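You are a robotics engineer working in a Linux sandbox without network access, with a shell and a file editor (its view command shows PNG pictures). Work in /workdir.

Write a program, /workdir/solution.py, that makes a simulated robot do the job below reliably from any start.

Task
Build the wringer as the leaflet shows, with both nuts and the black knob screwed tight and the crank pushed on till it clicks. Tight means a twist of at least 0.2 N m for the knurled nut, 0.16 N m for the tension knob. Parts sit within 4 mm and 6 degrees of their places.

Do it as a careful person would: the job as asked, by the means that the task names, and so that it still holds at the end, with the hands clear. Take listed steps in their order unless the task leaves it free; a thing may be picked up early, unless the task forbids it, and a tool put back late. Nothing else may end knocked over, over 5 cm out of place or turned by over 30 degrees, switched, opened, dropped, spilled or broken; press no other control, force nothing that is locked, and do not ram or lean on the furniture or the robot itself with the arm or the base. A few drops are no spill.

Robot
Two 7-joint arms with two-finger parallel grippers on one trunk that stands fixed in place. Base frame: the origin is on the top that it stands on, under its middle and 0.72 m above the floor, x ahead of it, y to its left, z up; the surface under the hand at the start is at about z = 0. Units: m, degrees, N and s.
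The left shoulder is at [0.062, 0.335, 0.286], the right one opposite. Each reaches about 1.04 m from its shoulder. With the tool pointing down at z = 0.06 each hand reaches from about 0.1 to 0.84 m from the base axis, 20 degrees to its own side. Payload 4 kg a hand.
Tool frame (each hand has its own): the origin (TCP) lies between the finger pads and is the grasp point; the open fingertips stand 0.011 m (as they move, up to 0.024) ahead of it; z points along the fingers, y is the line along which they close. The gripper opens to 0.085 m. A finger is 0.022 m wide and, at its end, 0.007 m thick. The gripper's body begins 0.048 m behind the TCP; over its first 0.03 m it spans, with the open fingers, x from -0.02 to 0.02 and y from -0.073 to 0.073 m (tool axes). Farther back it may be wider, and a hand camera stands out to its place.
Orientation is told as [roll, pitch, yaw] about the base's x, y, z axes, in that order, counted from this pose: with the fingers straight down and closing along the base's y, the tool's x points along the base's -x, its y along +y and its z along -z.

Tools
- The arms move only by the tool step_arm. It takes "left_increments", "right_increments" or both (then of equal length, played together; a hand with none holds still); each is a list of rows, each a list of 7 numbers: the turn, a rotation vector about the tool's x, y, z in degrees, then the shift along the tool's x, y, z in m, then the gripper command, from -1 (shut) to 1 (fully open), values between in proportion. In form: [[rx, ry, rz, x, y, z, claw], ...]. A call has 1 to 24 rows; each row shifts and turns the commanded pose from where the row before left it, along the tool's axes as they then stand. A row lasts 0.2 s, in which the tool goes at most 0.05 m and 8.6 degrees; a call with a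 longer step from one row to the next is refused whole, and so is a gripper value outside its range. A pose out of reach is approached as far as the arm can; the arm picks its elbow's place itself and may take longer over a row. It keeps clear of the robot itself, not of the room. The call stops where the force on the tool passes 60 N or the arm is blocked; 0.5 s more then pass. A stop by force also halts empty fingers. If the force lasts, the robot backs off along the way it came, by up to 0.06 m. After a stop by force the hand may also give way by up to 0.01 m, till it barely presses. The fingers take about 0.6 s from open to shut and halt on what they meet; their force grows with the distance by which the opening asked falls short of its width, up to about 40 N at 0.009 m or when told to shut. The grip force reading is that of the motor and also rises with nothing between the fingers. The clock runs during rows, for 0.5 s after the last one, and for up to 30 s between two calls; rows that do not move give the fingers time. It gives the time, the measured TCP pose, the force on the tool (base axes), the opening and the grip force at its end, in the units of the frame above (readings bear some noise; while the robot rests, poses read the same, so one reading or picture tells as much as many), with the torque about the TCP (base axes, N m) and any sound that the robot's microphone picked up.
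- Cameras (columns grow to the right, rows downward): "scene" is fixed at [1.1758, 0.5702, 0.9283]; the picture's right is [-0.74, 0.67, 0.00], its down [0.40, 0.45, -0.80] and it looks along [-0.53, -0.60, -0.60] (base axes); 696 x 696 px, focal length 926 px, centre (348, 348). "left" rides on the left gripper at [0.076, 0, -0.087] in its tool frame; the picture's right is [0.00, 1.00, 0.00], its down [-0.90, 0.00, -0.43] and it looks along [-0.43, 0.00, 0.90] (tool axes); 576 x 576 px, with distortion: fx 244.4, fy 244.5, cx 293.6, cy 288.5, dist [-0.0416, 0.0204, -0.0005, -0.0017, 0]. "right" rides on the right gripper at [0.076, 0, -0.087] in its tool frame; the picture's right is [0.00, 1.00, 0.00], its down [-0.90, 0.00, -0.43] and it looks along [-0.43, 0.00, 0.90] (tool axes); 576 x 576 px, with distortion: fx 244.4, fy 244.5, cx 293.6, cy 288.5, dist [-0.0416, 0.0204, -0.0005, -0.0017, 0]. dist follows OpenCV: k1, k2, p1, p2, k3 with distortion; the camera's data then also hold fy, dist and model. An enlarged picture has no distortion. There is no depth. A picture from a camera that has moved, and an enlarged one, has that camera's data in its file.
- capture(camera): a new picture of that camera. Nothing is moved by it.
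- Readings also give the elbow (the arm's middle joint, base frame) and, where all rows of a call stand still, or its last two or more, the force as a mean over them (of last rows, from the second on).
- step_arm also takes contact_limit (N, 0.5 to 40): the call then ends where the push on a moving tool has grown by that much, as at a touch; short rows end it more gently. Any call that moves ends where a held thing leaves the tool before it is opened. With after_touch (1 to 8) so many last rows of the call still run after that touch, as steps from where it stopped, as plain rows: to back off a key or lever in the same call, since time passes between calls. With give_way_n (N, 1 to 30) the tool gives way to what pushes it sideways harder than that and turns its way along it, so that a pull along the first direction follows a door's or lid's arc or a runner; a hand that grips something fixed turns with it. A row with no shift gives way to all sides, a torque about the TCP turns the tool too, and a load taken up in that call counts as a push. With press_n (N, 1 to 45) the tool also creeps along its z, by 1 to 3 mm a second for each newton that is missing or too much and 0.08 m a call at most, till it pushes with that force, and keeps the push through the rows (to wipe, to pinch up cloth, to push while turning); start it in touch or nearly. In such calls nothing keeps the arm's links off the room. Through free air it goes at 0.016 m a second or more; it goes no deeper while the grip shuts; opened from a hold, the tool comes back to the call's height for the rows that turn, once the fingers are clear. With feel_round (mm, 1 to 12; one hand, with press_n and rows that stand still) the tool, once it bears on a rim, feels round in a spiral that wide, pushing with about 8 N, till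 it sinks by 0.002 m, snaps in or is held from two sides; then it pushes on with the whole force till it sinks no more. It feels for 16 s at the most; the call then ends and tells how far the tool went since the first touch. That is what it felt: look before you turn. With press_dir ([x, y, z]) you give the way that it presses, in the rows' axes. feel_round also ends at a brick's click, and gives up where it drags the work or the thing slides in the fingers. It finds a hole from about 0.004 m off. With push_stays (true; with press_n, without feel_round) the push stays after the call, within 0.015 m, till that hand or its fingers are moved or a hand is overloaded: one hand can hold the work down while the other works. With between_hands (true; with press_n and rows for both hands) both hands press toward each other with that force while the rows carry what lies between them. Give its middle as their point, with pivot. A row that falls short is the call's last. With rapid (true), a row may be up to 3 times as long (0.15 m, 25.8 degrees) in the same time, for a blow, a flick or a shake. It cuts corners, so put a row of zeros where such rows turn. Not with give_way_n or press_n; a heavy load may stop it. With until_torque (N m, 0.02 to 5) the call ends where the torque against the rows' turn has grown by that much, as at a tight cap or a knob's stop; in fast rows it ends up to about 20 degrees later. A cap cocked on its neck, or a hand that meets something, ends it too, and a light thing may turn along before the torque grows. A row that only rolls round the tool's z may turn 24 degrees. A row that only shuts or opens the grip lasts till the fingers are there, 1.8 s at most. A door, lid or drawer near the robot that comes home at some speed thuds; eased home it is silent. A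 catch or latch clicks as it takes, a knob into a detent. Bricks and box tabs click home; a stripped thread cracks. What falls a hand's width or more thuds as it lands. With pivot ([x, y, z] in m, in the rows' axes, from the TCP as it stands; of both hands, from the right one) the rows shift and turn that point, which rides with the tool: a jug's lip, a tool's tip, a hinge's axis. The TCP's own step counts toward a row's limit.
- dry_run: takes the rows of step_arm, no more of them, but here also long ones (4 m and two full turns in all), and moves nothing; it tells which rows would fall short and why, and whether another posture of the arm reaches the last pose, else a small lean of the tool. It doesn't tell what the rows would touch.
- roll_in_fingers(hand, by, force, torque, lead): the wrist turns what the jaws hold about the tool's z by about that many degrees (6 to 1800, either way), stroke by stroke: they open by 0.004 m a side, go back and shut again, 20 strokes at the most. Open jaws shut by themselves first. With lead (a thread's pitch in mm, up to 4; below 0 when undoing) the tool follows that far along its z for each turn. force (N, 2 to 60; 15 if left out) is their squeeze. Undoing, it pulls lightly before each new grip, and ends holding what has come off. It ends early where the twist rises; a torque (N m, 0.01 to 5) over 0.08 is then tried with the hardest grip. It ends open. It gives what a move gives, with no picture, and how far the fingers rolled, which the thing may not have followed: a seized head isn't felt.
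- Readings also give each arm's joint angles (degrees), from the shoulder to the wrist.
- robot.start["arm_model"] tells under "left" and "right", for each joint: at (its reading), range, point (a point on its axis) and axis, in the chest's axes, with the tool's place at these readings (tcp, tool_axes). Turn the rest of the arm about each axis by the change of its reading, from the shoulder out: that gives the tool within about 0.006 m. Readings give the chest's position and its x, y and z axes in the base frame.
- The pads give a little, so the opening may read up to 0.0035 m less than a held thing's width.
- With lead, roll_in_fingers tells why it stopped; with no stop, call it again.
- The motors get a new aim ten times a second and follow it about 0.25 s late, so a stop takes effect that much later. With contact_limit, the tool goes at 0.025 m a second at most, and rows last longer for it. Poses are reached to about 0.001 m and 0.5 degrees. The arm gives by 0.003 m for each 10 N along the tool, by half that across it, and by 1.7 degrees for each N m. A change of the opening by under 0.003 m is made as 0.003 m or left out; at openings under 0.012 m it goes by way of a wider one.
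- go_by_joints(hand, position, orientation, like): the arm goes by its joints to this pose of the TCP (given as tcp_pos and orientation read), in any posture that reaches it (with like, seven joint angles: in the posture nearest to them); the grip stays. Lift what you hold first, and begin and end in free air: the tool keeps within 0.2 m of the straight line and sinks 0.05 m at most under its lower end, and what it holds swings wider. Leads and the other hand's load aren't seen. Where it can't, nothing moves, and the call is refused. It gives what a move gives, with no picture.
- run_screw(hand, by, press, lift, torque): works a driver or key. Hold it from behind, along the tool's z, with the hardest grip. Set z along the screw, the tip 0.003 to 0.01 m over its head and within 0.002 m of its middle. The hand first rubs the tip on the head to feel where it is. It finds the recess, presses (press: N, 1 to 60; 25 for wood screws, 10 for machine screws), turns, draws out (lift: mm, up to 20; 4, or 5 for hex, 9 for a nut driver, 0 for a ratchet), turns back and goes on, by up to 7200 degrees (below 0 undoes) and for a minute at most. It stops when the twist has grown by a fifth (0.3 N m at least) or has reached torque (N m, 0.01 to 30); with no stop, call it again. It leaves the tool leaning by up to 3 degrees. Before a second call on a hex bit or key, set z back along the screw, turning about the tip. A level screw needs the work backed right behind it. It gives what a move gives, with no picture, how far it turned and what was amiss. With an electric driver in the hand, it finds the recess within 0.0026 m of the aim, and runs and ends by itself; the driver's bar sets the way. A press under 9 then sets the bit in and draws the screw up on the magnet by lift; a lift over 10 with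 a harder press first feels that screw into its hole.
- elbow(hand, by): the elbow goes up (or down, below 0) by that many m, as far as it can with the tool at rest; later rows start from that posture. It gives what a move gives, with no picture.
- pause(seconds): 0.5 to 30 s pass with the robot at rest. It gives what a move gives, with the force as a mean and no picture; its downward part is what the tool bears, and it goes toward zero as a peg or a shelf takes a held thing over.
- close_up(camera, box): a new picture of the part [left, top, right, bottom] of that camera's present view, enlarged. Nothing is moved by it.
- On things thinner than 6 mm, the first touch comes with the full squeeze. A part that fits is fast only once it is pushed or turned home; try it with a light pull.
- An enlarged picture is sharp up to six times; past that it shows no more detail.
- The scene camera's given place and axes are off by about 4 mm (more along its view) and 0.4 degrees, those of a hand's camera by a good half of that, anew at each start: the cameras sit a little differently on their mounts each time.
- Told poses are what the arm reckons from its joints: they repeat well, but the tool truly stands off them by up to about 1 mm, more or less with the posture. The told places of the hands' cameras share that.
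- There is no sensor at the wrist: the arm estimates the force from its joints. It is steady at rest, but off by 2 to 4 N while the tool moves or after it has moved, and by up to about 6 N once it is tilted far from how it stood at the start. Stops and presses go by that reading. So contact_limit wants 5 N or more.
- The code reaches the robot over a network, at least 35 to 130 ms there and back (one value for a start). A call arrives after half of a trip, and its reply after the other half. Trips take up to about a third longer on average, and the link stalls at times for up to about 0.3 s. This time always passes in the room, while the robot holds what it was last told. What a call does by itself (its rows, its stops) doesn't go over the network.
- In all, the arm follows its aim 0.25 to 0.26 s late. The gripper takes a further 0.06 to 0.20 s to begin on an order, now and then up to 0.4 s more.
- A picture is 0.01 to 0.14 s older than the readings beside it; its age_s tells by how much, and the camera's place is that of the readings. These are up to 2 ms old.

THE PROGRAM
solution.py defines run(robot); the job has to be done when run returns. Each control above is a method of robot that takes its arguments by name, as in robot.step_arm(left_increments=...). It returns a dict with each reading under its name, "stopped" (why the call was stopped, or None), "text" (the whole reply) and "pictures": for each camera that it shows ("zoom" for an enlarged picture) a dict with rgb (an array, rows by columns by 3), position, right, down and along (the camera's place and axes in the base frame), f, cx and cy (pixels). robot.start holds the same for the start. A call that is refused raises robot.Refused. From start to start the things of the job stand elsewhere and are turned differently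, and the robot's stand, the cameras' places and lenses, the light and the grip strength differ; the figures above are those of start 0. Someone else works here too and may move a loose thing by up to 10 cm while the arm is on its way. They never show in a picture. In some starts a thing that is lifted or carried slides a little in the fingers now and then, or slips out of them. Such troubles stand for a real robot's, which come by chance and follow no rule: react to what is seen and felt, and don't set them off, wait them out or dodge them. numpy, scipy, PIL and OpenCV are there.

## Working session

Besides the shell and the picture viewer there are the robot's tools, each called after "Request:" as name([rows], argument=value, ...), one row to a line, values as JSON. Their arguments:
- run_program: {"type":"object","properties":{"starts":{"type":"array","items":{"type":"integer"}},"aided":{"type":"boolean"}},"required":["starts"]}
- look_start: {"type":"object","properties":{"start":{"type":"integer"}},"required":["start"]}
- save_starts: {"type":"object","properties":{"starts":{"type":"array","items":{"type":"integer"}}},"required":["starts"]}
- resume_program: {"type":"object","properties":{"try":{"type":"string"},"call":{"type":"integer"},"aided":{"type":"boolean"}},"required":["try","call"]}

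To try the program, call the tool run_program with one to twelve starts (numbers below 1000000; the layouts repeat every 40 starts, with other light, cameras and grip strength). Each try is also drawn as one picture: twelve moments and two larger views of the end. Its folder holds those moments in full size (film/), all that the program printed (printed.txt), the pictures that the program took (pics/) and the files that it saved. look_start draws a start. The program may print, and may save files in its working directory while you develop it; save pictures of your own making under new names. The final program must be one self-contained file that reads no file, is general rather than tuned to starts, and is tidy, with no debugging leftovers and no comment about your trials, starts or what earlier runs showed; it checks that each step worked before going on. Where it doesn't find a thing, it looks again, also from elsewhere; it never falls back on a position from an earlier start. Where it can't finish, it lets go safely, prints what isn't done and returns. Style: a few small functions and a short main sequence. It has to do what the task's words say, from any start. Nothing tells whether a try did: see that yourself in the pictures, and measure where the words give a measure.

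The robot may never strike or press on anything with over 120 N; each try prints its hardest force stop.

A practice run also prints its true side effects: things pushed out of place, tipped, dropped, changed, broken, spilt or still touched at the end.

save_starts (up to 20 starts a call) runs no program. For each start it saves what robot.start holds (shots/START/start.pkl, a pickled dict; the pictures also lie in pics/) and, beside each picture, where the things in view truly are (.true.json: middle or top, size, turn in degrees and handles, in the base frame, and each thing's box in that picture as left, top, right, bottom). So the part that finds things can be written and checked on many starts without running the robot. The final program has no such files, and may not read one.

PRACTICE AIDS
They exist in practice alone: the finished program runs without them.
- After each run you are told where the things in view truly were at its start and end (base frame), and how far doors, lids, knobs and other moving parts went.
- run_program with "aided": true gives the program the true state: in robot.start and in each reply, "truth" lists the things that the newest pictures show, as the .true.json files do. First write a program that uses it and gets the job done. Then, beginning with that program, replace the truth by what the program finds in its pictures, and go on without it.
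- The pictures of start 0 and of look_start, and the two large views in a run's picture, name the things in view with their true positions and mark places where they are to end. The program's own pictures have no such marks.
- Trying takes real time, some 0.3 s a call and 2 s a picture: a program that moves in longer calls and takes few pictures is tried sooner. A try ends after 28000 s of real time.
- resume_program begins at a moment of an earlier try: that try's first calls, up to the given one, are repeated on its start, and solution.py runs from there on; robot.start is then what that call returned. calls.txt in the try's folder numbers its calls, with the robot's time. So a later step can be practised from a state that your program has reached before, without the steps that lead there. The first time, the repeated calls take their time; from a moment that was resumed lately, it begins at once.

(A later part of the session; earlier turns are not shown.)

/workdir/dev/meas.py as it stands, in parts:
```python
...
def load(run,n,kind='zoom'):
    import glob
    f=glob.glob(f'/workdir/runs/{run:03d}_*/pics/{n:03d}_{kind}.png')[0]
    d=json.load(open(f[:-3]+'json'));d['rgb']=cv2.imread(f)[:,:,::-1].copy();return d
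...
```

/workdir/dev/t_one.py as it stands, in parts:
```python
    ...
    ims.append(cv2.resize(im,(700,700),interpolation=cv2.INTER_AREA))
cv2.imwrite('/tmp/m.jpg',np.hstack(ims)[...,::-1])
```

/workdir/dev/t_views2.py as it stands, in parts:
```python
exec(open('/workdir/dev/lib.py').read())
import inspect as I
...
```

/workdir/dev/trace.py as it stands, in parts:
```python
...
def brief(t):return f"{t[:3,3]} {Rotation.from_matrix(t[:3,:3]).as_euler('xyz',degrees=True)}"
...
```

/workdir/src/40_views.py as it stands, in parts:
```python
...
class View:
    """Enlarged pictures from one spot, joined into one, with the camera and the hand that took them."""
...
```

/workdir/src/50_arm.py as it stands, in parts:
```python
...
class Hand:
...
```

```bash
cd /workdir && sed -n 255,330p runs/034_start48027/calls.txt | paste - - - - ; ls runs/034_start48027/pics | grep png | awk -F_ '$1>=255 && $1<=330' | tr '\n' ' '; cat src/50_arm.py
```

```text
255 472.4 s step_arm	256 472.4 s close_up	257 476.8 s step_arm	258 479.7 s step_arm
259 481.1 s step_arm	260 482.1 s step_arm	261 483.2 s step_arm	262 488.2 s step_arm
263 488.3 s close_up	264 489.8 s step_arm	265 493.4 s step_arm	266 494.8 s step_arm
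267 496.9 s step_arm	268 497.7 s step_arm	269 497.8 s close_up	270 505.4 s step_arm
271 506.7 s step_arm	272 506.8 s close_up	273 506.9 s close_up	274 507.0 s close_up
275 507.1 s close_up	276 510.8 s step_arm	277 510.8 s close_up	278 510.9 s close_up
279 511.0 s close_up	280 511.1 s close_up	281 513.3 s step_arm	282 516.3 s step_arm
283 517.7 s step_arm	284 518.9 s step_arm	285 520.8 s step_arm	286 525.6 s step_arm
287 525.7 s close_up	288 525.8 s close_up	289 525.9 s close_up	290 526.0 s close_up
291 527.7 s step_arm	292 530.4 s step_arm	293 537.2 s step_arm	294 538.5 s step_arm
295 539.9 s step_arm	296 540.0 s close_up	297 540.1 s close_up	298 540.2 s close_up
299 540.3 s close_up	300 541.9 s step_arm	301 542.0 s close_up	302 542.0 s close_up
303 542.1 s close_up	304 542.2 s close_up	305 543.9 s step_arm	306 546.4 s step_arm
307 556.2 s step_arm	308 557.5 s step_arm	309 558.9 s step_arm	310 558.9 s close_up
311 559.0 s close_up	312 559.1 s close_up	313 559.2 s close_up	314 560.8 s step_arm
315 563.1 s step_arm	316 573.0 s step_arm	317 574.2 s step_arm	318 575.6 s step_arm
319 575.7 s close_up	320 575.8 s close_up	321 575.9 s close_up	322 576.0 s close_up
323 577.4 s step_arm	324 579.7 s step_arm	325 594.5 s step_arm	326 595.8 s step_arm
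327 596.9 s step_arm	328 599.1 s step_arm	329 599.9 s step_arm	330 600.0 s close_up
260_zoom.png 262_zoom.png 265_zoom.png 274_zoom.png 282_zoom.png 285_zoom.png 287_zoom.png 295_zoom.png 301_zoom.png 305_zoom.png 306_zoom.png 307_zoom.png 308_zoom.png 310_zoom.png 311_zoom.png 312_zoom.png 313_zoom.png 320_zoom.png 321_zoom.png 322_zoom.png 323_zoom.png 330_zoom.png 
# ---------------------------------------------------------------- moving a hand

ROW_SHIFT, ROW_TURN, MOST_ROWS = 45, 8, 24
HEADROOM, ALOFT = 30, 380
PARKED = {"left": shift(300, 520, ALOFT) @ turn(Z, 180) @ DOWN, "right": shift(480, -450, ALOFT + 20) @ turn(Z, 180) @ DOWN}


class Mishap(Exception):
    """Something went otherwise than planned."""


class DeadEnd(Mishap):
    """Trying again would not help."""


@contextmanager
def one_try():
    """Report a mishap and go on to the next try."""
    try:
        yield
    except DeadEnd:
        raise
    except Mishap as mishap:
        print(f"Trying again: {mishap}.")


def between(start, goal, pace=ROW_SHIFT):
    """Poses a row apart on the straight way to the goal."""
    step = untwist(inverse(start) @ goal)
    count = int(max(np.linalg.norm(step[:3]) / pace, np.linalg.norm(step[3:]) / ROW_TURN)) + 1
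    return [start @ twist(step * (i + 1) / count) for i in range(count)]


def coordinates(tool, side, roll=0.0):
    """Position, lean and heading of a pose; on the way between two such the wrist doesn't wind past its stop."""
    lean, wrist = swing(-Z, tool[:3, 2]), wrist_from_shoulder(tool, side)
    ahead = (inverse(lean) @ tool)[:3, 0]
    bearing, expected = np.degrees(np.arctan2((ahead[1], wrist[1]), (ahead[0], wrist[0]))) - (0, roll)
    return np.r_[tool[:3, 3], untwist(lean)[3:], expected + wrapped(bearing - expected)]


def pose_at(place):
    return twist(place[:6]) @ turn(Z, place[6] + 180) @ DOWN


def gap(shape, at, other, other_at):
    """How near the edges of one shape come to another, up to 20 mm."""
    points = apply(inverse(other_at) @ at, shape.skin)
    points = points[((points > other.corners.min(0) - 20) & (points < other.corners.max(0) + 20)).all(1)]
    return min(other.distance(points).min(), 20) if len(points) else 20


def clearance(tool, opening, bodies):
    """How near the hand comes to the table or to any of the bodies."""
    least = 20
    for shape in (fingers(round(opening)), WRIST):
        middle = apply(tool, shape.middle)
        near = [(other, at) for other, at in bodies if other.distance(apply(inverse(at), middle[None]))[0] < shape.radius + 20]
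        least = min(least, lowest(shape, tool),
                    *(gap(shape, tool, other, at) for other, at in near), *(gap(other, at, shape, tool) for other, at in near))
    return least


def arched(line, points, bodies):
    """The corners of the lowest arch over a line of coordinates on which the hand's points clear all bodies."""
    corners = [apply(at, shape.corners) for shape, at in bodies]
    low, high = np.array([c.min(0) for c in corners]) - HEADROOM, np.array([c.max(0) for c in corners]) + HEADROOM
    lifts = []
    for place in line:
        moved = apply(pose_at(place), points)[:, None]
        over = ((moved > low) & (moved < high))[..., :2].all(2)
        lifts.append(max(0, (over * (high - moved)[..., 2]).max()))
    tops = [0]
    while tops[-1] < len(line) - 1:
        last = tops[-1]
        tops.append(max(range(len(line) - 1, last, -1), key=lambda i: (lifts[i] - lifts[last]) / (i - last)))
    return [line[i] + lifts[i] * np.eye(7)[2] for i in tops]


class Hand:
    def __init__(self, robot, name):
        self.robot, self.name, self.side = robot, name, 1 if name == "left" else -1
        self.reply, self.command, self.load = robot.start, FULLY_OPEN, None
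        self.lost, self.clicked, self.barred = False, False, []
        picture = robot.start["pictures"][name]
        self.f, self.centre = picture["f"], (picture["cx"], picture["cy"])
        self.mount, self.correction = inverse(self.pose) @ camera_pose(picture), np.eye(4)

    def reading(self, name):
        return np.array(self.reply[f"{self.name}_{name}"])

    @property
    def pose(self):
        axes = Rotation.from_euler("xyz", self.reading("orientation"), degrees=True).as_matrix()
        return pose(1000 * self.reading("tcp_pos"), axes) @ DOWN

    @property
    def opening(self):
        return 1000 * self.reading("grip_width")

    def call(self, control, **arguments):
        """Use a control of the robot; tells why it was stopped, if it was."""
        try:
            self.reply = getattr(self.robot, control)(**arguments)
        except self.robot.Refused as refusal:
            raise Mishap(f"the robot refused ({refusal})") from refusal
        self.clicked |= "snap" in str(self.reply.get("heard"))
        self.lost = bool(self.load) and (self.opening < self.command + 1.5 or "left the tool" in (self.reply["stopped"] or ""))
        if self.lost:
            raise Mishap(f"the {self.load.kind.name} slipped out")
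        return self.reply["stopped"]

    def follow(self, poses, **options):
        """Go through the poses, a row for each; False if the arm was stopped or fell short on the way."""
        poses = [row for a, b in zip([self.pose, *poses], poses) for row in between(a, b)]
        steps = [untwist(inverse(a) @ b) for a, b in zip([self.pose, *poses], poses)]
        rows = [np.r_[step[3:], step[:3] / 1000, 2 * self.command / FULLY_OPEN - 1].tolist() for step in steps]
        return not any(self.call("step_arm", **{f"{self.name}_increments": rows[first:first + MOST_ROWS]}, **options)
                       or "out of reach" in self.reply["text"] for first in range(0, len(rows), MOST_ROWS))

    def move(self, goal, pace=ROW_SHIFT, **options):
        return self.follow(between(self.pose, goal, pace), **options)

    def grip(self, opening):
        self.command = float(np.clip(opening, 0, FULLY_OPEN))
        self.follow([self.pose])

    def is_near(self, goal, distance, degrees):
        return close(self.pose, goal, distance, degrees)

    def joints_for(self, tool):
        """The posture for a pose; None if it is out of reach or the arm has fallen short of such a pose before."""
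        return None if any(close(tool, other, 90, 30) for other in self.barred) else posture(tool, self.side)

    def swing_to(self, goal):
        """Go by the joints into the posture with the elbow up; with a load, the robot only does that in stages."""
        for joints in np.linspace(self.reading("joint angles"), posture(goal, self.side), 4 if self.load else 2)[1:]:
            tool = tool_pose(joints, self.side)
            orientation = Rotation.from_matrix((tool @ DOWN)[:3, :3]).as_euler("xyz", degrees=True)
            self.call("go_by_joints", hand=self.name, position=(tool[:3, 3] / 1000).tolist(), orientation=orientation.tolist(),
                      like=joints.tolist())

    def route(self, goal, bodies):
        """Poses a row apart that lead up, over the bodies and down to the goal."""
        points = np.vstack([fingers(round(self.opening)).skin[::9], WRIST.corners]
                           + ([apply(self.load.at, self.load.kind.shape.skin[::5])] if self.load else []))
        start = coordinates(self.pose, self.side, self.side * self.reading("joint angles")[6])
        end = coordinates(goal, self.side)
        arch = arched(np.linspace(start, end, 25), points, bodies)
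        corners, poses = [start, arch[0], *arch, arch[-1], end, end], []
        for a, b in zip(corners, corners[1:]):
            distance, degrees = np.linalg.norm((b - a)[:3]), np.linalg.norm((b - a)[3:6]) + abs(b - a)[6]
            count = int(max(distance / ROW_SHIFT, degrees / ROW_TURN)) + 1
            poses += [pose_at(place) for place in np.linspace(a, b, count + 1)[1:]]
        return poses

    def is_wound(self):
        """Whether the wrist has flipped over or the shoulder has swung round, which leaves little room to turn."""
        joints = self.reading("joint angles")
        return joints[5] < 0 or max(abs(joints[0]), abs(joints[4])) > 145

    def park(self, bodies):
        """Go up and aside, and take the resting posture there if the robot finds a way into it."""
        for _ in range(3):
            if self.follow(self.route(PARKED[self.name], bodies)):
                break
        if self.pose[2, 3] > ALOFT - 80:
            with suppress(Mishap):
                self.swing_to(PARKED[self.name])

    def travel(self, goal, bodies):
        for attempt in range(3):
            if attempt == 2 or self.is_wound():
                self.park(bodies)
            if not self.follow(self.route(goal, bodies)) and self.reply["stopped"]:
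                raise Mishap(f"the {self.name} arm was stopped on its way")
            joints, elbow_height = posture(self.pose, self.side), 1000 * self.reading("elbow")[2]
            if joints is not None and elbow_height < SHOULDER[2] + UPPER_ARM * np.cos(np.radians(joints[1])) - 40:
                self.call("elbow", hand=self.name, by=0.3)
            if self.is_near(goal, 12, 4) and (attempt or not self.is_wound()):
                return
        self.barred.append(goal)
        raise Mishap(f"the {self.name} arm fell short")

    def look(self, points):
        """An enlarged view of these points through the hand's camera."""
        seen = apply(inverse(self.pose @ self.mount @ self.correction), points)
        pixels = np.clip(self.f * seen[:, :2] / np.maximum(seen[:, 2:], 20) + self.centre, 0, TILE)
        span = int(np.clip(np.ptp(pixels, axis=0).max() + 8, TILE / 6, TILE))
        corner = np.clip((pixels.min(0) + pixels.max(0) - span) / 2, 0, TILE - span).astype(int)
        size = span if span < 260 else span // 2 + 4
        offsets = sorted({0, span - size})
        boxes = [np.r_[corner + (u, v), corner + (u, v) + size].tolist() for v in offsets for u in offsets]
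        tiles = [self.robot.close_up(camera=self.name, box=part)["pictures"]["zoom"] for part in boxes]
        return View(tiles, self.mount, self.correction, round(self.opening))

    def viewpoint(self, target, height, aside, bodies):
        """A pose in reach and clear of the bodies from which the camera faces the target."""
        outward = unit((target - SHOULDER * (1, self.side, 1)) * (1, 1, 0))
        for back, rise in sorted(itertools.product(range(-200, 600, 20), range(0, 300, 30)), key=lambda way: abs(way[0]) + way[1]):
            eye = target * (1, 1, 0) + (height + rise) * Z + aside * np.cross(Z, outward) - back * outward
            tool = shift(*eye) @ swing((-0.09, 0, -1), target - eye) @ turn(Z, 180) @ DOWN @ shift(*-self.mount[:3, 3])
            if self.joints_for(tool) is not None and clearance(tool, FULLY_OPEN, bodies) > 15:
                return tool
        raise Mishap("there is no place to look from")

    def calibrate(self):
        """Find how the camera truly sits on the hand; False if its pads don't show well enough here."""
        view = self.look(apply(self.pose, PadEdges(self.opening).points))
        correction = camera_correction(view, self.opening)
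        if correction is not None:
            self.correction = self.correction @ correction
        return correction is not None
```

```bash
cd /workdir && cat dev/full_main.py dev/build.sh; cat dev/stress.py; echo ------; cat dev/stress2.py; cat src/40_views.py
```

```text
def rel(t):return brief(inverse(T.bench.frame)@t)
traced('choose',lambda p,h,b,st,*a:f"{st.kind.name} cost {p.cost:.1f} seats {p.seats} w {p.grip.width} open {p.opening} lean {lean(p.tool):.0f}/{lean(b.frame@p.goal@p.grip.at):.0f} part {brief(p.part.at)} goal {brief(p.goal)}")
_fit=fit
def fit(*a,**k):
    T.fit=r=_fit(*a,**k);return r
_shaken=shaken
def shaken(shape,f,*a,**k):
    r=_shaken(shape,f,*a,**k)
    if T.tag in('inspect','sight','seen_near'):P(f'    shaken {f.share:.2f}->{r.share:.2f}/{r.amount:.0f}')
    return r
traced('inspect',lambda r,h,b,p:f"{brief(p.part.at)} {versus(p.part.kind,p.part.at)}")
traced('take',lambda r,h,b,p:f"held-vs-plan {brief(h.load.at@p.grip.at)}")
_sight=sight
def sight(h,b,*a):
    T.held0,T.frame0=h.load.at,b.frame;return _sight(h,b,*a)
traced('track_frame',lambda r,b,*a:f"{T.fit.share:.2f}/{T.fit.amount:.0f} {brief(b.frame)}")
traced('tip_offset',lambda r,*a:f"{T.fit.share:.2f}/{T.fit.amount:.0f} {r}")
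traced('sight',lambda r,h,b,*a:f"held change (tool axes) {apply(h.load.at,h.load.kind.shape.middle)-apply(T.held0,h.load.kind.shape.middle)} {untwist(h.load.at@inverse(T.held0))[3:]} seated {brief(r)} {versus(h.load.kind,h.pose@h.load.at)}")
traced('slide_in',lambda r,h,seated,*a:f"SHORT {r:.1f} off {(h.pose-seated)[:3,3]}")
traced('seen_near',lambda r,h,b,k,seats,*a:f"{k.name} {r[0].share:.2f}/{r[0].amount:.0f} OFF {r[1]:.1f} vs seat {brief(inverse(b.frame@seats[0])@r[0].at)} {versus(k,r[0].at)}")
for n in('put_aside','look_for','screw_down','push_crank','is_seated','deliver','take_stock','stow_knob'):traced(n)
_fit_part=fit_part
def fit_part(hand,bench,step,seat,**k):
    n='stow' if step is STOW else len(bench.fitted)-1;P(f'== STEP {n} {step.kind.name} call {T.calls} wall {time.time()-T.t0:.0f} cpu {time.process_time():.0f}')
    pickle.dump(dict(bench=state(bench),calls=T.calls,hands={k:{a:b for a,b in vars(h).items() if a not in('robot','reply')} for k,h in T.hands.items()}),open(f'state{n}.pkl','wb'))
    _fit_part(hand,bench,step,seat,**k)
_hand=Hand.__init__
def hand_init(self,robot,name):
    T.hands=T.hands or {};T.hands[name]=self
    if RESUME:vars(self).update(SAVED['hands'][name]);self.robot,self.reply=robot,robot.start
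    else:_hand(self,robot,name)
Hand.__init__=hand_init
RESUME=None
_run=run
def run(robot):
    global SAVED,make_room,take_stock,assemble
    if RESUME:
        SAVED=pickle.load(open(f'/workdir/runs/{RESUME[0]}/state{RESUME[1]}.pkl','rb'));T.calls=SAVED['calls'];_assemble=assemble
        def make_room(*a):pass
        def take_stock(h,b):
            s=SAVED['bench'];b.board,b.frame=s['board'],s['frame'];b.loose=[Part(KINDS[n],a) for n,a in s['loose']];b.fitted=[Part(KINDS[n],a) for n,a in s['fitted']]
        def assemble(l,r,b,todo):
            del todo[:RESUME[1]];del todo[RESUME[2]:];_assemble(l,r,b,todo)
    _run(Spy(robot));P(f'END wall {time.time()-T.t0:.0f} cpu {time.process_time():.0f}')
#!/bin/bash
# build.sh [dev files...] : src + dev layers -> solution.py
cd /workdir; cat src/*.py "$@" > solution.py; python3 -c "import ast;ast.parse(open('solution.py').read())" && wc -l solution.py

# ================================================================ DEV STRESS: drop small parts once, then force a makeshift grip
class S: step=None;drop=False;force=False;part=None
if '29027' not in os.getcwd():
    import zlib
    RNG=np.random.default_rng(zlib.crc32(os.getcwd().encode()))
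    _fp2=fit_part
    def fit_part(hand,bench,step,seat,**k):
        S.step=step;S.force=False
        S.drop=step is not STOW and RNG.random()<{'fork':.6,'block':.6,'nut':.4,'knob':1,'crank':1}.get(step.kind.name,0)
        S.force=step.kind.name in('buffer','bridge','bar') and RNG.random()<.25
        _fp2(hand,bench,step,seat,**k)
    _take2=take
    def take(hand,bench,plan):
        if plan.grip not in S.step.grips:P('  MAKESHIFT take',f'w{plan.grip.width:.0f} c{plan.grip.cost:.1f}','forced' if S.force else 'NATURAL')
        S.force=False
        _take2(hand,bench,plan)
        if S.drop:
            S.drop=False;S.force=True
            hand.move(shift(z=35)@hand.pose);hand.move(shift(RNG.uniform(-25,5) if plan.part.kind.name!='crank' else RNG.uniform(5,35),RNG.uniform(0,15))@hand.pose)
            load,hand.load=hand.load,None;hand.grip(70);hand.load,hand.lost=load,True;P('  DEV DROP');raise Mishap('dev drop')
    _ps2=plan_step
    def plan_step(bench,step,seat,part,*a):
        S.part=part;return _ps2(bench,step,seat,part,*a)
    _wt2=way_to_take
    def way_to_take(kind,at,grip,*a):
        if S.force and at is S.part.at and grip in S.step.grips:return np.inf,None
        return _wt2(kind,at,grip,*a)
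------

# ================================================================ DEV STRESS 2: forced put_aside, wound arm with load, blind search
import zlib
RNG=np.random.default_rng(zlib.crc32(os.getcwd().encode()))
class S: step=None;aside=False;wind=False;blind=0
_fp2=fit_part
def fit_part(hand,bench,step,seat,**k):
    S.step=step;S.aside=RNG.random()<.25;S.wind=RNG.random()<(.7 if step.kind.name=='fork' else .3);S.drop=step.kind.shape.radius>90 and RNG.random()<.45
    if step.kind.name=='feed board':
        S.blind=36;bench.forget(next(p for p in bench.loose if p.kind is step.kind));P('  DEV BLIND')
    _fp2(hand,bench,step,seat,**k)
_np2=note_parts
def note_parts(*a):
    if S.blind:S.blind-=1
    else:_np2(*a)
_aim2=aim
def aim(hand,bench,step,goal,back):
    r=_aim2(hand,bench,step,goal,back)
    if S.aside:
        S.aside=False
        if step.kind.name in('buffer','nut') and RNG.random()<.6:hand.load.at=shift(z=-9)@hand.load.at;P('  DEV DEEP')
        raise Mishap('dev aside')
    return r
_take2=take
def take(hand,bench,plan):
    _take2(hand,bench,plan)
    if S.drop:
        S.drop=False
        hand.move(shift(z=45)@hand.pose)
        load,hand.load=hand.load,None;hand.grip(85);hand.load,hand.lost=load,True;P('  DEV DROP');raise Mishap('dev drop '+load.kind.name)
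    if S.wind:
        S.wind=False;M=shift(-110,25)@PARKED['right'];q=posture(M,-1);hand.travel(M,bench.bodies())
        o=Rotation.from_matrix((M @ DOWN)[:3, :3]).as_euler("xyz", degrees=True)
        for t in(0,.5,1,1):
            with suppress(Mishap):hand.call("go_by_joints",hand='right',position=(M[:3,3]/1000).tolist(),orientation=o.tolist(),like=(q+t*np.array([170,0,170,0,0,0,0])).tolist())
        hand.move(shift(20,220)@PARKED['right']);P('  DEV WOUND',hand.reading('joint angles'))

# ---------------------------------------------------------------- pictures, and shapes fitted to their edges

TILE = 576
SWELL = 0.2  # how far blur may push a whole outline in or out
BOARD_SPOTS = np.array([(x, y, 9) for x in range(-65, 240, 12) for y in range(-420, 425, 12) if abs(y) > 155], float)


def camera_pose(picture):
    axes = Rotation.from_matrix(np.c_[picture["right"], picture["down"], picture["along"]]).as_matrix()
    return pose(1000 * np.array(picture["position"]), axes)


class View:
    """Enlarged pictures from one spot, joined into one, with the camera and the hand that took them."""

    def __init__(self, tiles, mount, correction, opening):
        self.camera, self.tool = camera_pose(tiles[-1]) @ correction, camera_pose(tiles[-1]) @ inverse(mount)
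        self.eye, self.f, self.blockers = self.camera[:3, 3], tiles[-1]["f"], [(fingers(opening), self.tool)]
        centres = np.array([(t["cx"] - 0.5, t["cy"] - 0.5) for t in tiles])
        scales = np.array([self.f / t["f"] for t in tiles])
        self.centre = centres[0] * scales[0]
        self.size = np.rint(self.centre - centres[-1] + TILE).astype(int)
        self.projection = np.c_[self.f * np.eye(3, 2), (*self.centre, 1)] @ inverse(self.camera)[:3]
        ramp = np.minimum(np.arange(1, TILE + 1), np.arange(TILE, 0, -1)).astype(np.float32)
        fade, total = np.outer(ramp, ramp)[..., None], 1e-3
        for tile, centre, scale in zip(tiles, centres, scales):
            placing = np.c_[scale * np.eye(2), self.centre - scale * centre]
            total = total + cv2.warpAffine(np.dstack([tile["rgb"] * fade / 255, fade]), placing, self.size.tolist())
        self.rgb = total[..., :3] / total[..., 3:]
        self.lab = cv2.GaussianBlur(cv2.cvtColor(self.rgb, cv2.COLOR_RGB2Lab) * np.float32((1, 1.5, 1.5)), (0, 0), 0.8)

    def project(self, points):
        if not points.size:
            return points[..., :2]
        return cv2.perspectiveTransform(points.reshape(1, -1, 3), self.projection).reshape(*points.shape[:-1], 2)

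    def sample(self, image, points):
        return cv2.remap(image, self.project(np.float32(points)), None, cv2.INTER_NEAREST)

    def scale(self, points):
        """Pixels to the millimetre at these points."""
        return self.f / np.maximum((points - self.eye) @ self.camera[:3, 2], 1)

    def shows(self, points, others=()):
        pixels = self.project(points)
        shown = ((pixels > 4) & (pixels < self.size - 5)).all(1) & (self.scale(points) < self.f / 10)
        for shape, at in [*self.blockers, *others]:
            shown[shown] = ~shape.hides(apply(inverse(at), points[shown]), apply(inverse(at), self.eye), 0.2)
        return shown

    def edges(self, shape, at, others=(), most=900):
        """A shape's visible edge points, their outward normals in the picture, and which are outline."""
        points, tangents, outline = shape.edges_from(apply(inverse(at), self.eye), most)
        points, tangents = apply(at, points), tangents @ at[:3, :3].T
        along = self.project(points + tangents) - self.project(points)
        shown = self.shows(points, others) & (np.linalg.norm(along, axis=1) > 0.25 * self.scale(points))
        return points[shown], unit(along[shown, ::-1] * (-1, 1)), outline[shown]

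    def nearest_edges(self, points, normals, reach):
        """How far along each normal the likeliest edge lies (mm), and how clear it is (0 to 1)."""
        scale = self.scale(points)[:, None]
        reach = np.maximum(reach * scale, 2)
        steps = np.arange(-int(reach.max()) - 2, int(reach.max()) + 3)
        line = self.project(points)[:, None] + steps[:, None] * normals[:, None]
        beside = normals[:, None, ::-1] * (2, -2)
        profile = sum(cv2.remap(self.lab, np.float32(line + k * beside), None, cv2.INTER_LINEAR, borderMode=cv2.BORDER_REPLICATE)
                      for k in (-1, 0, 1)) / 3
        slope = np.linalg.norm(profile[:, 2:] - profile[:, :-2], axis=2) / 2
        before, here, after = slope[:, :-2], slope[:, 1:-1], slope[:, 2:]
        offset = steps[2:-2] + 0.5 * (before - after) / np.minimum(before - 2 * here + after, -1e-6)
        clarity = np.clip((here - 0.7) / 3, 0, 1) * ((here > before) & (here >= after) & (np.abs(offset) < reach))
        best = (np.arange(len(points)), (clarity * np.minimum(here, 8) ** 0.3 * np.exp(-1.5 * (offset / reach) ** 2)).argmax(1))
        return np.where(clarity[best] > 0, offset[best] / scale[:, 0], 0), clarity[best]

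    def tint(self, colour, board, explained):
        """Where the picture has a colour, leaving out things that are known to have it."""
        logs = np.log(cv2.GaussianBlur(self.rgb, (0, 0), 1.2) + 0.02)
        white = np.log((0.8, 0.75, 0.67))
        if board is not None:
            spots = apply(board, BOARD_SPOTS)
            spots = spots[self.shows(spots)]
            white = np.median(self.sample(logs, spots[None])[0], axis=0) if len(spots) > 30 else white
        tones = cv2.transform(logs - np.float32(white), np.array([(1, -1, 0), (0, -1, 1), (1 / 3, 1 / 3, 1 / 3)]))
        mask = cv2.inRange(tones, *np.transpose(colour))
        for shape, at in explained:
            for piece in shape.pieces:
                outline = cv2.convexHull(np.int32(np.clip(self.project(apply(at, piece)), -9999, 9999)))
                cv2.polylines(cv2.fillConvexPoly(mask, outline, 0), [outline], True, 0, 5)
        return np.float32(mask) / 255

    def pulls(self, points, normals):
        """How far each edge moves along its normal for a shift of its point."""
        slant = ((self.project(points) - self.centre) * normals).sum(1) / self.f
        return np.c_[normals, -slant] @ self.camera[:3, :3].T


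def refine(shape, start, views, spread, reach, others=(), axes=np.eye(3)):
    """Move a shape till its edges lie on those in the views; spread tells how far it may shift along and turn about the axes."""
    pivot = pose(apply(start, shape.middle), axes)
    stiffness = np.diag(1 / np.square([*spread, SWELL]))
    step, at = np.zeros(6), start
    for window in np.geomspace(reach, min(reach, 0.7), 2 + int(2.5 * np.log2(1 + reach))):
        rows, offsets, weights = [], [], []
        for view in views:
            points, normals, outline = view.edges(shape, at, others)
            if len(points):
                offset, clarity = view.nearest_edges(points, normals, window)
                pull = view.pulls(points, normals) @ axes
                rows.append(np.c_[pull, np.radians(np.cross(apply(inverse(pivot), points) - step[:3], pull)), outline])
                offsets.append(offset)
                weights.append(clarity * min(1, 60 / len(points)) / (0.15 + 0.4 / view.scale(points)) ** 2)
        if not rows:
            break
        rows, offsets, weights, change = np.vstack(rows), np.hstack(offsets), np.hstack(weights), np.zeros(7)
        for tolerance in (window, window / 2, window / 3):
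            weighted = rows.T * weights / (1 + ((offsets - rows @ change) / tolerance) ** 2) ** 2
            change = np.linalg.solve(weighted @ rows + stiffness, weighted @ offsets - stiffness @ np.r_[step, 0])
        step = step + change[:6]
        at = pivot @ twist(step) @ inverse(pivot) @ start
    return at


def support(shape, at, views, others=()):
    """The share of a shape's visible edges that the views show where they should be, and how much edge that is."""
    found, total = 0.0, 1.0
    for view in views:
        points, normals, outline = view.edges(shape, at, others)
        if len(points):
            offset, clarity = view.nearest_edges(points, normals, 1.2)
            sector = np.int32(np.arctan2(*normals.T) * 4 / np.pi + 4.5) % 8
            weight = np.where(outline, 1, 0.5) / np.sqrt(np.bincount(sector)[sector] + 3)
            found += weight @ (np.sqrt(clarity) * np.exp(-0.5 * (offset / (0.3 + 0.6 / view.scale(points))) ** 2))
            total += weight.sum()
    return found / total, total


def camera_correction(view, opening):
    """How a hand's camera truly sits, told by where it sees the pads; None if it doesn't see them well."""
    pads, view.blockers = PadEdges(opening), []
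    for offset in sorted(itertools.product((-3.5, 0, 3.5), (-3.5, 0, 3.5), (-7, -3.5, 0, 3.5, 7)), key=np.linalg.norm):
        seen = refine(pads, view.tool @ shift(*offset), [view], (9, 9, 9, 0.1, 0.1, 0.1), 2.5, axes=view.tool[:3, :3])
        if support(pads, seen, [view])[0] > 0.75:
            return inverse(view.camera) @ view.tool @ inverse(seen) @ view.camera
    return None
```

```bash
cd /workdir && cat > dev/raw.py <<'EOF'
# looks of an untraced run: groups of consecutive close_up calls
import json
def raw_looks(run):
    d=f'/workdir/runs/{run}';files=sorted(glob.glob(d+'/pics/*_zoom.png'),key=lambda p:int(os.path.basename(p).split('_')[0]))
    calls=[l.split() for l in open(d+'/calls.txt') if l[0].isdigit()];out={};i=0;last=-5
    for c in calls:
        if c[3]=='close_up':
            n=int(c[0])
            if n!=last+1:cur=out[n]=[]
            cur.append(files[i]);i+=1;last=n
    return out
def tile_of(f):
    j=json.load(open(f[:-3]+'json'));return j|{'rgb':cv2.imread(f)[...,::-1].copy()}
EOF
cat runs/034_start48027/pics/330_zoom.json; cat runs/034_start48027/pics/000_right.json; head -12 runs/034_start48027/calls.txt; ls runs/034_start48027/pics | grep -c zoom.png; grep -c close_up runs/034_start48027/calls.txt
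```

```text
{"position": [0.3522, -0.4277, 0.3253], "right": [-1.0, -0.0037, 0.005], "down": [-0.0012, 0.9039, 0.4277], "along": [-0.0061, 0.4277, -0.9039], "f": 487.7, "cx": 561.6, "cy": 584.6, "age_s": 0.087}{"position": [0.3709, -0.3745, 0.3674], "right": [-0.0009, 1.0, -0.0009], "down": [0.9012, 0.0013, 0.4334], "along": [0.4334, -0.0004, -0.9012], "f": 244.4, "cx": 293.6, "cy": 288.5, "fy": 244.5, "dist": [-0.0416, 0.0204, -0.0005, -0.0017, 0], "model": "radial", "age_s": 0.085}1 0.8 s step_arm
2 2.0 s step_arm
3 7.6 s go_by_joints
4 14.9 s go_by_joints
5 15.0 s close_up
6 15.1 s close_up
7 15.2 s close_up
8 15.3 s close_up
9 17.6 s step_arm
10 17.7 s close_up
11 17.8 s close_up
12 17.9 s close_up
1633
1633
```

Request:
save_starts(starts=[48027])

```text
shots/48027: start.pkl, pics/000_scene.true.json, pics/000_right.true.json, pics/000_left.true.json
```

```bash
cd /workdir && cat > /tmp/a.py <<'EOF'
exec(open('/workdir/dev/lib.py').read());exec(open('/workdir/dev/raw.py').read())
L=raw_looks('034_start48027')
print([k for k in L if 265<k<480])
st=pickle.load(open('/workdir/shots/48027/start.pkl','rb'))
class R:start=st
h=Hand(R,'right')
ims=[]
for k in (272,277,287,296,310,319):
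    v=View([tile_of(f) for f in L[k]],h.mount,np.eye(4),26)
    im=cv2.resize((v.rgb[...,::-1]*255).astype(np.uint8),(660,660));cv2.putText(im,str(k),(10,30),0,1,(0,0,255),2);ims.append(im);print(k,brief(v.tool))
cv2.imwrite('/tmp/m.jpg',np.vstack([np.hstack(ims[:3]),np.hstack(ims[3:])]))
EOF
OMP_NUM_THREADS=1 python3 /tmp/a.py; python3 -c "
import json
for t in json.load(open('/workdir/shots/48027/pics/000_scene.true.json'))['things'] if isinstance(json.load(open('/workdir/shots/48027/pics/000_scene.true.json')),dict) else json.load(open('/workdir/shots/48027/pics/000_scene.true.json')):
    if 'bar' in t['name'] or 'roller' in t['name']:print(t)"
```

```text
[269, 272, 277, 287, 296, 301, 310, 319, 330, 335, 340, 345, 350, 355, 360, 365, 370, 375, 380, 385, 390, 395, 400, 405, 410, 415, 420, 422, 427, 433, 438, 443, 448, 454, 459, 465, 470, 475]
272 [ 454.2 -605.8  145.5] [179.9  -0.1  -0.1]
277 [ 455.  -545.8  108.9] [180.   -0.1  -0.1]
287 [ 350.7 -349.9  242.8] [179.7   0.  -90. ]
296 [ 351.2 -352.4  237.9] [179.7  -0.3 -89.8]
310 [ 350.9 -339.4  241. ] [179.9  -0.2 -89.9]
319 [ 351.1 -339.3  240. ] [179.9  -0.3 -89.5]
{'name': 'drive roller', 'centre': [0.491, -0.321, 0.03], 'size': [0.042, 0.042, 0.3], 'yaw': 180.0, 'tilt': 90, 'foot_top_z': [0.008, 0.052], 'box': [275, 340, 390, 410]}
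{'name': 'pressure roller', 'centre': [0.564, -0.33, 0.03], 'size': [0.042, 0.042, 0.282], 'yaw': 180.0, 'tilt': 90, 'foot_top_z': [0.008, 0.052], 'box': [291, 370, 401, 438]}
{'name': 'pressure bar', 'centre': [0.435, -0.545, 0.021], 'size': [0.272, 0.026, 0.008], 'yaw': -180.0, 'tilt': 0, 'foot_top_z': [0.017, 0.025], 'box': [203, 352, 270, 460]}
```

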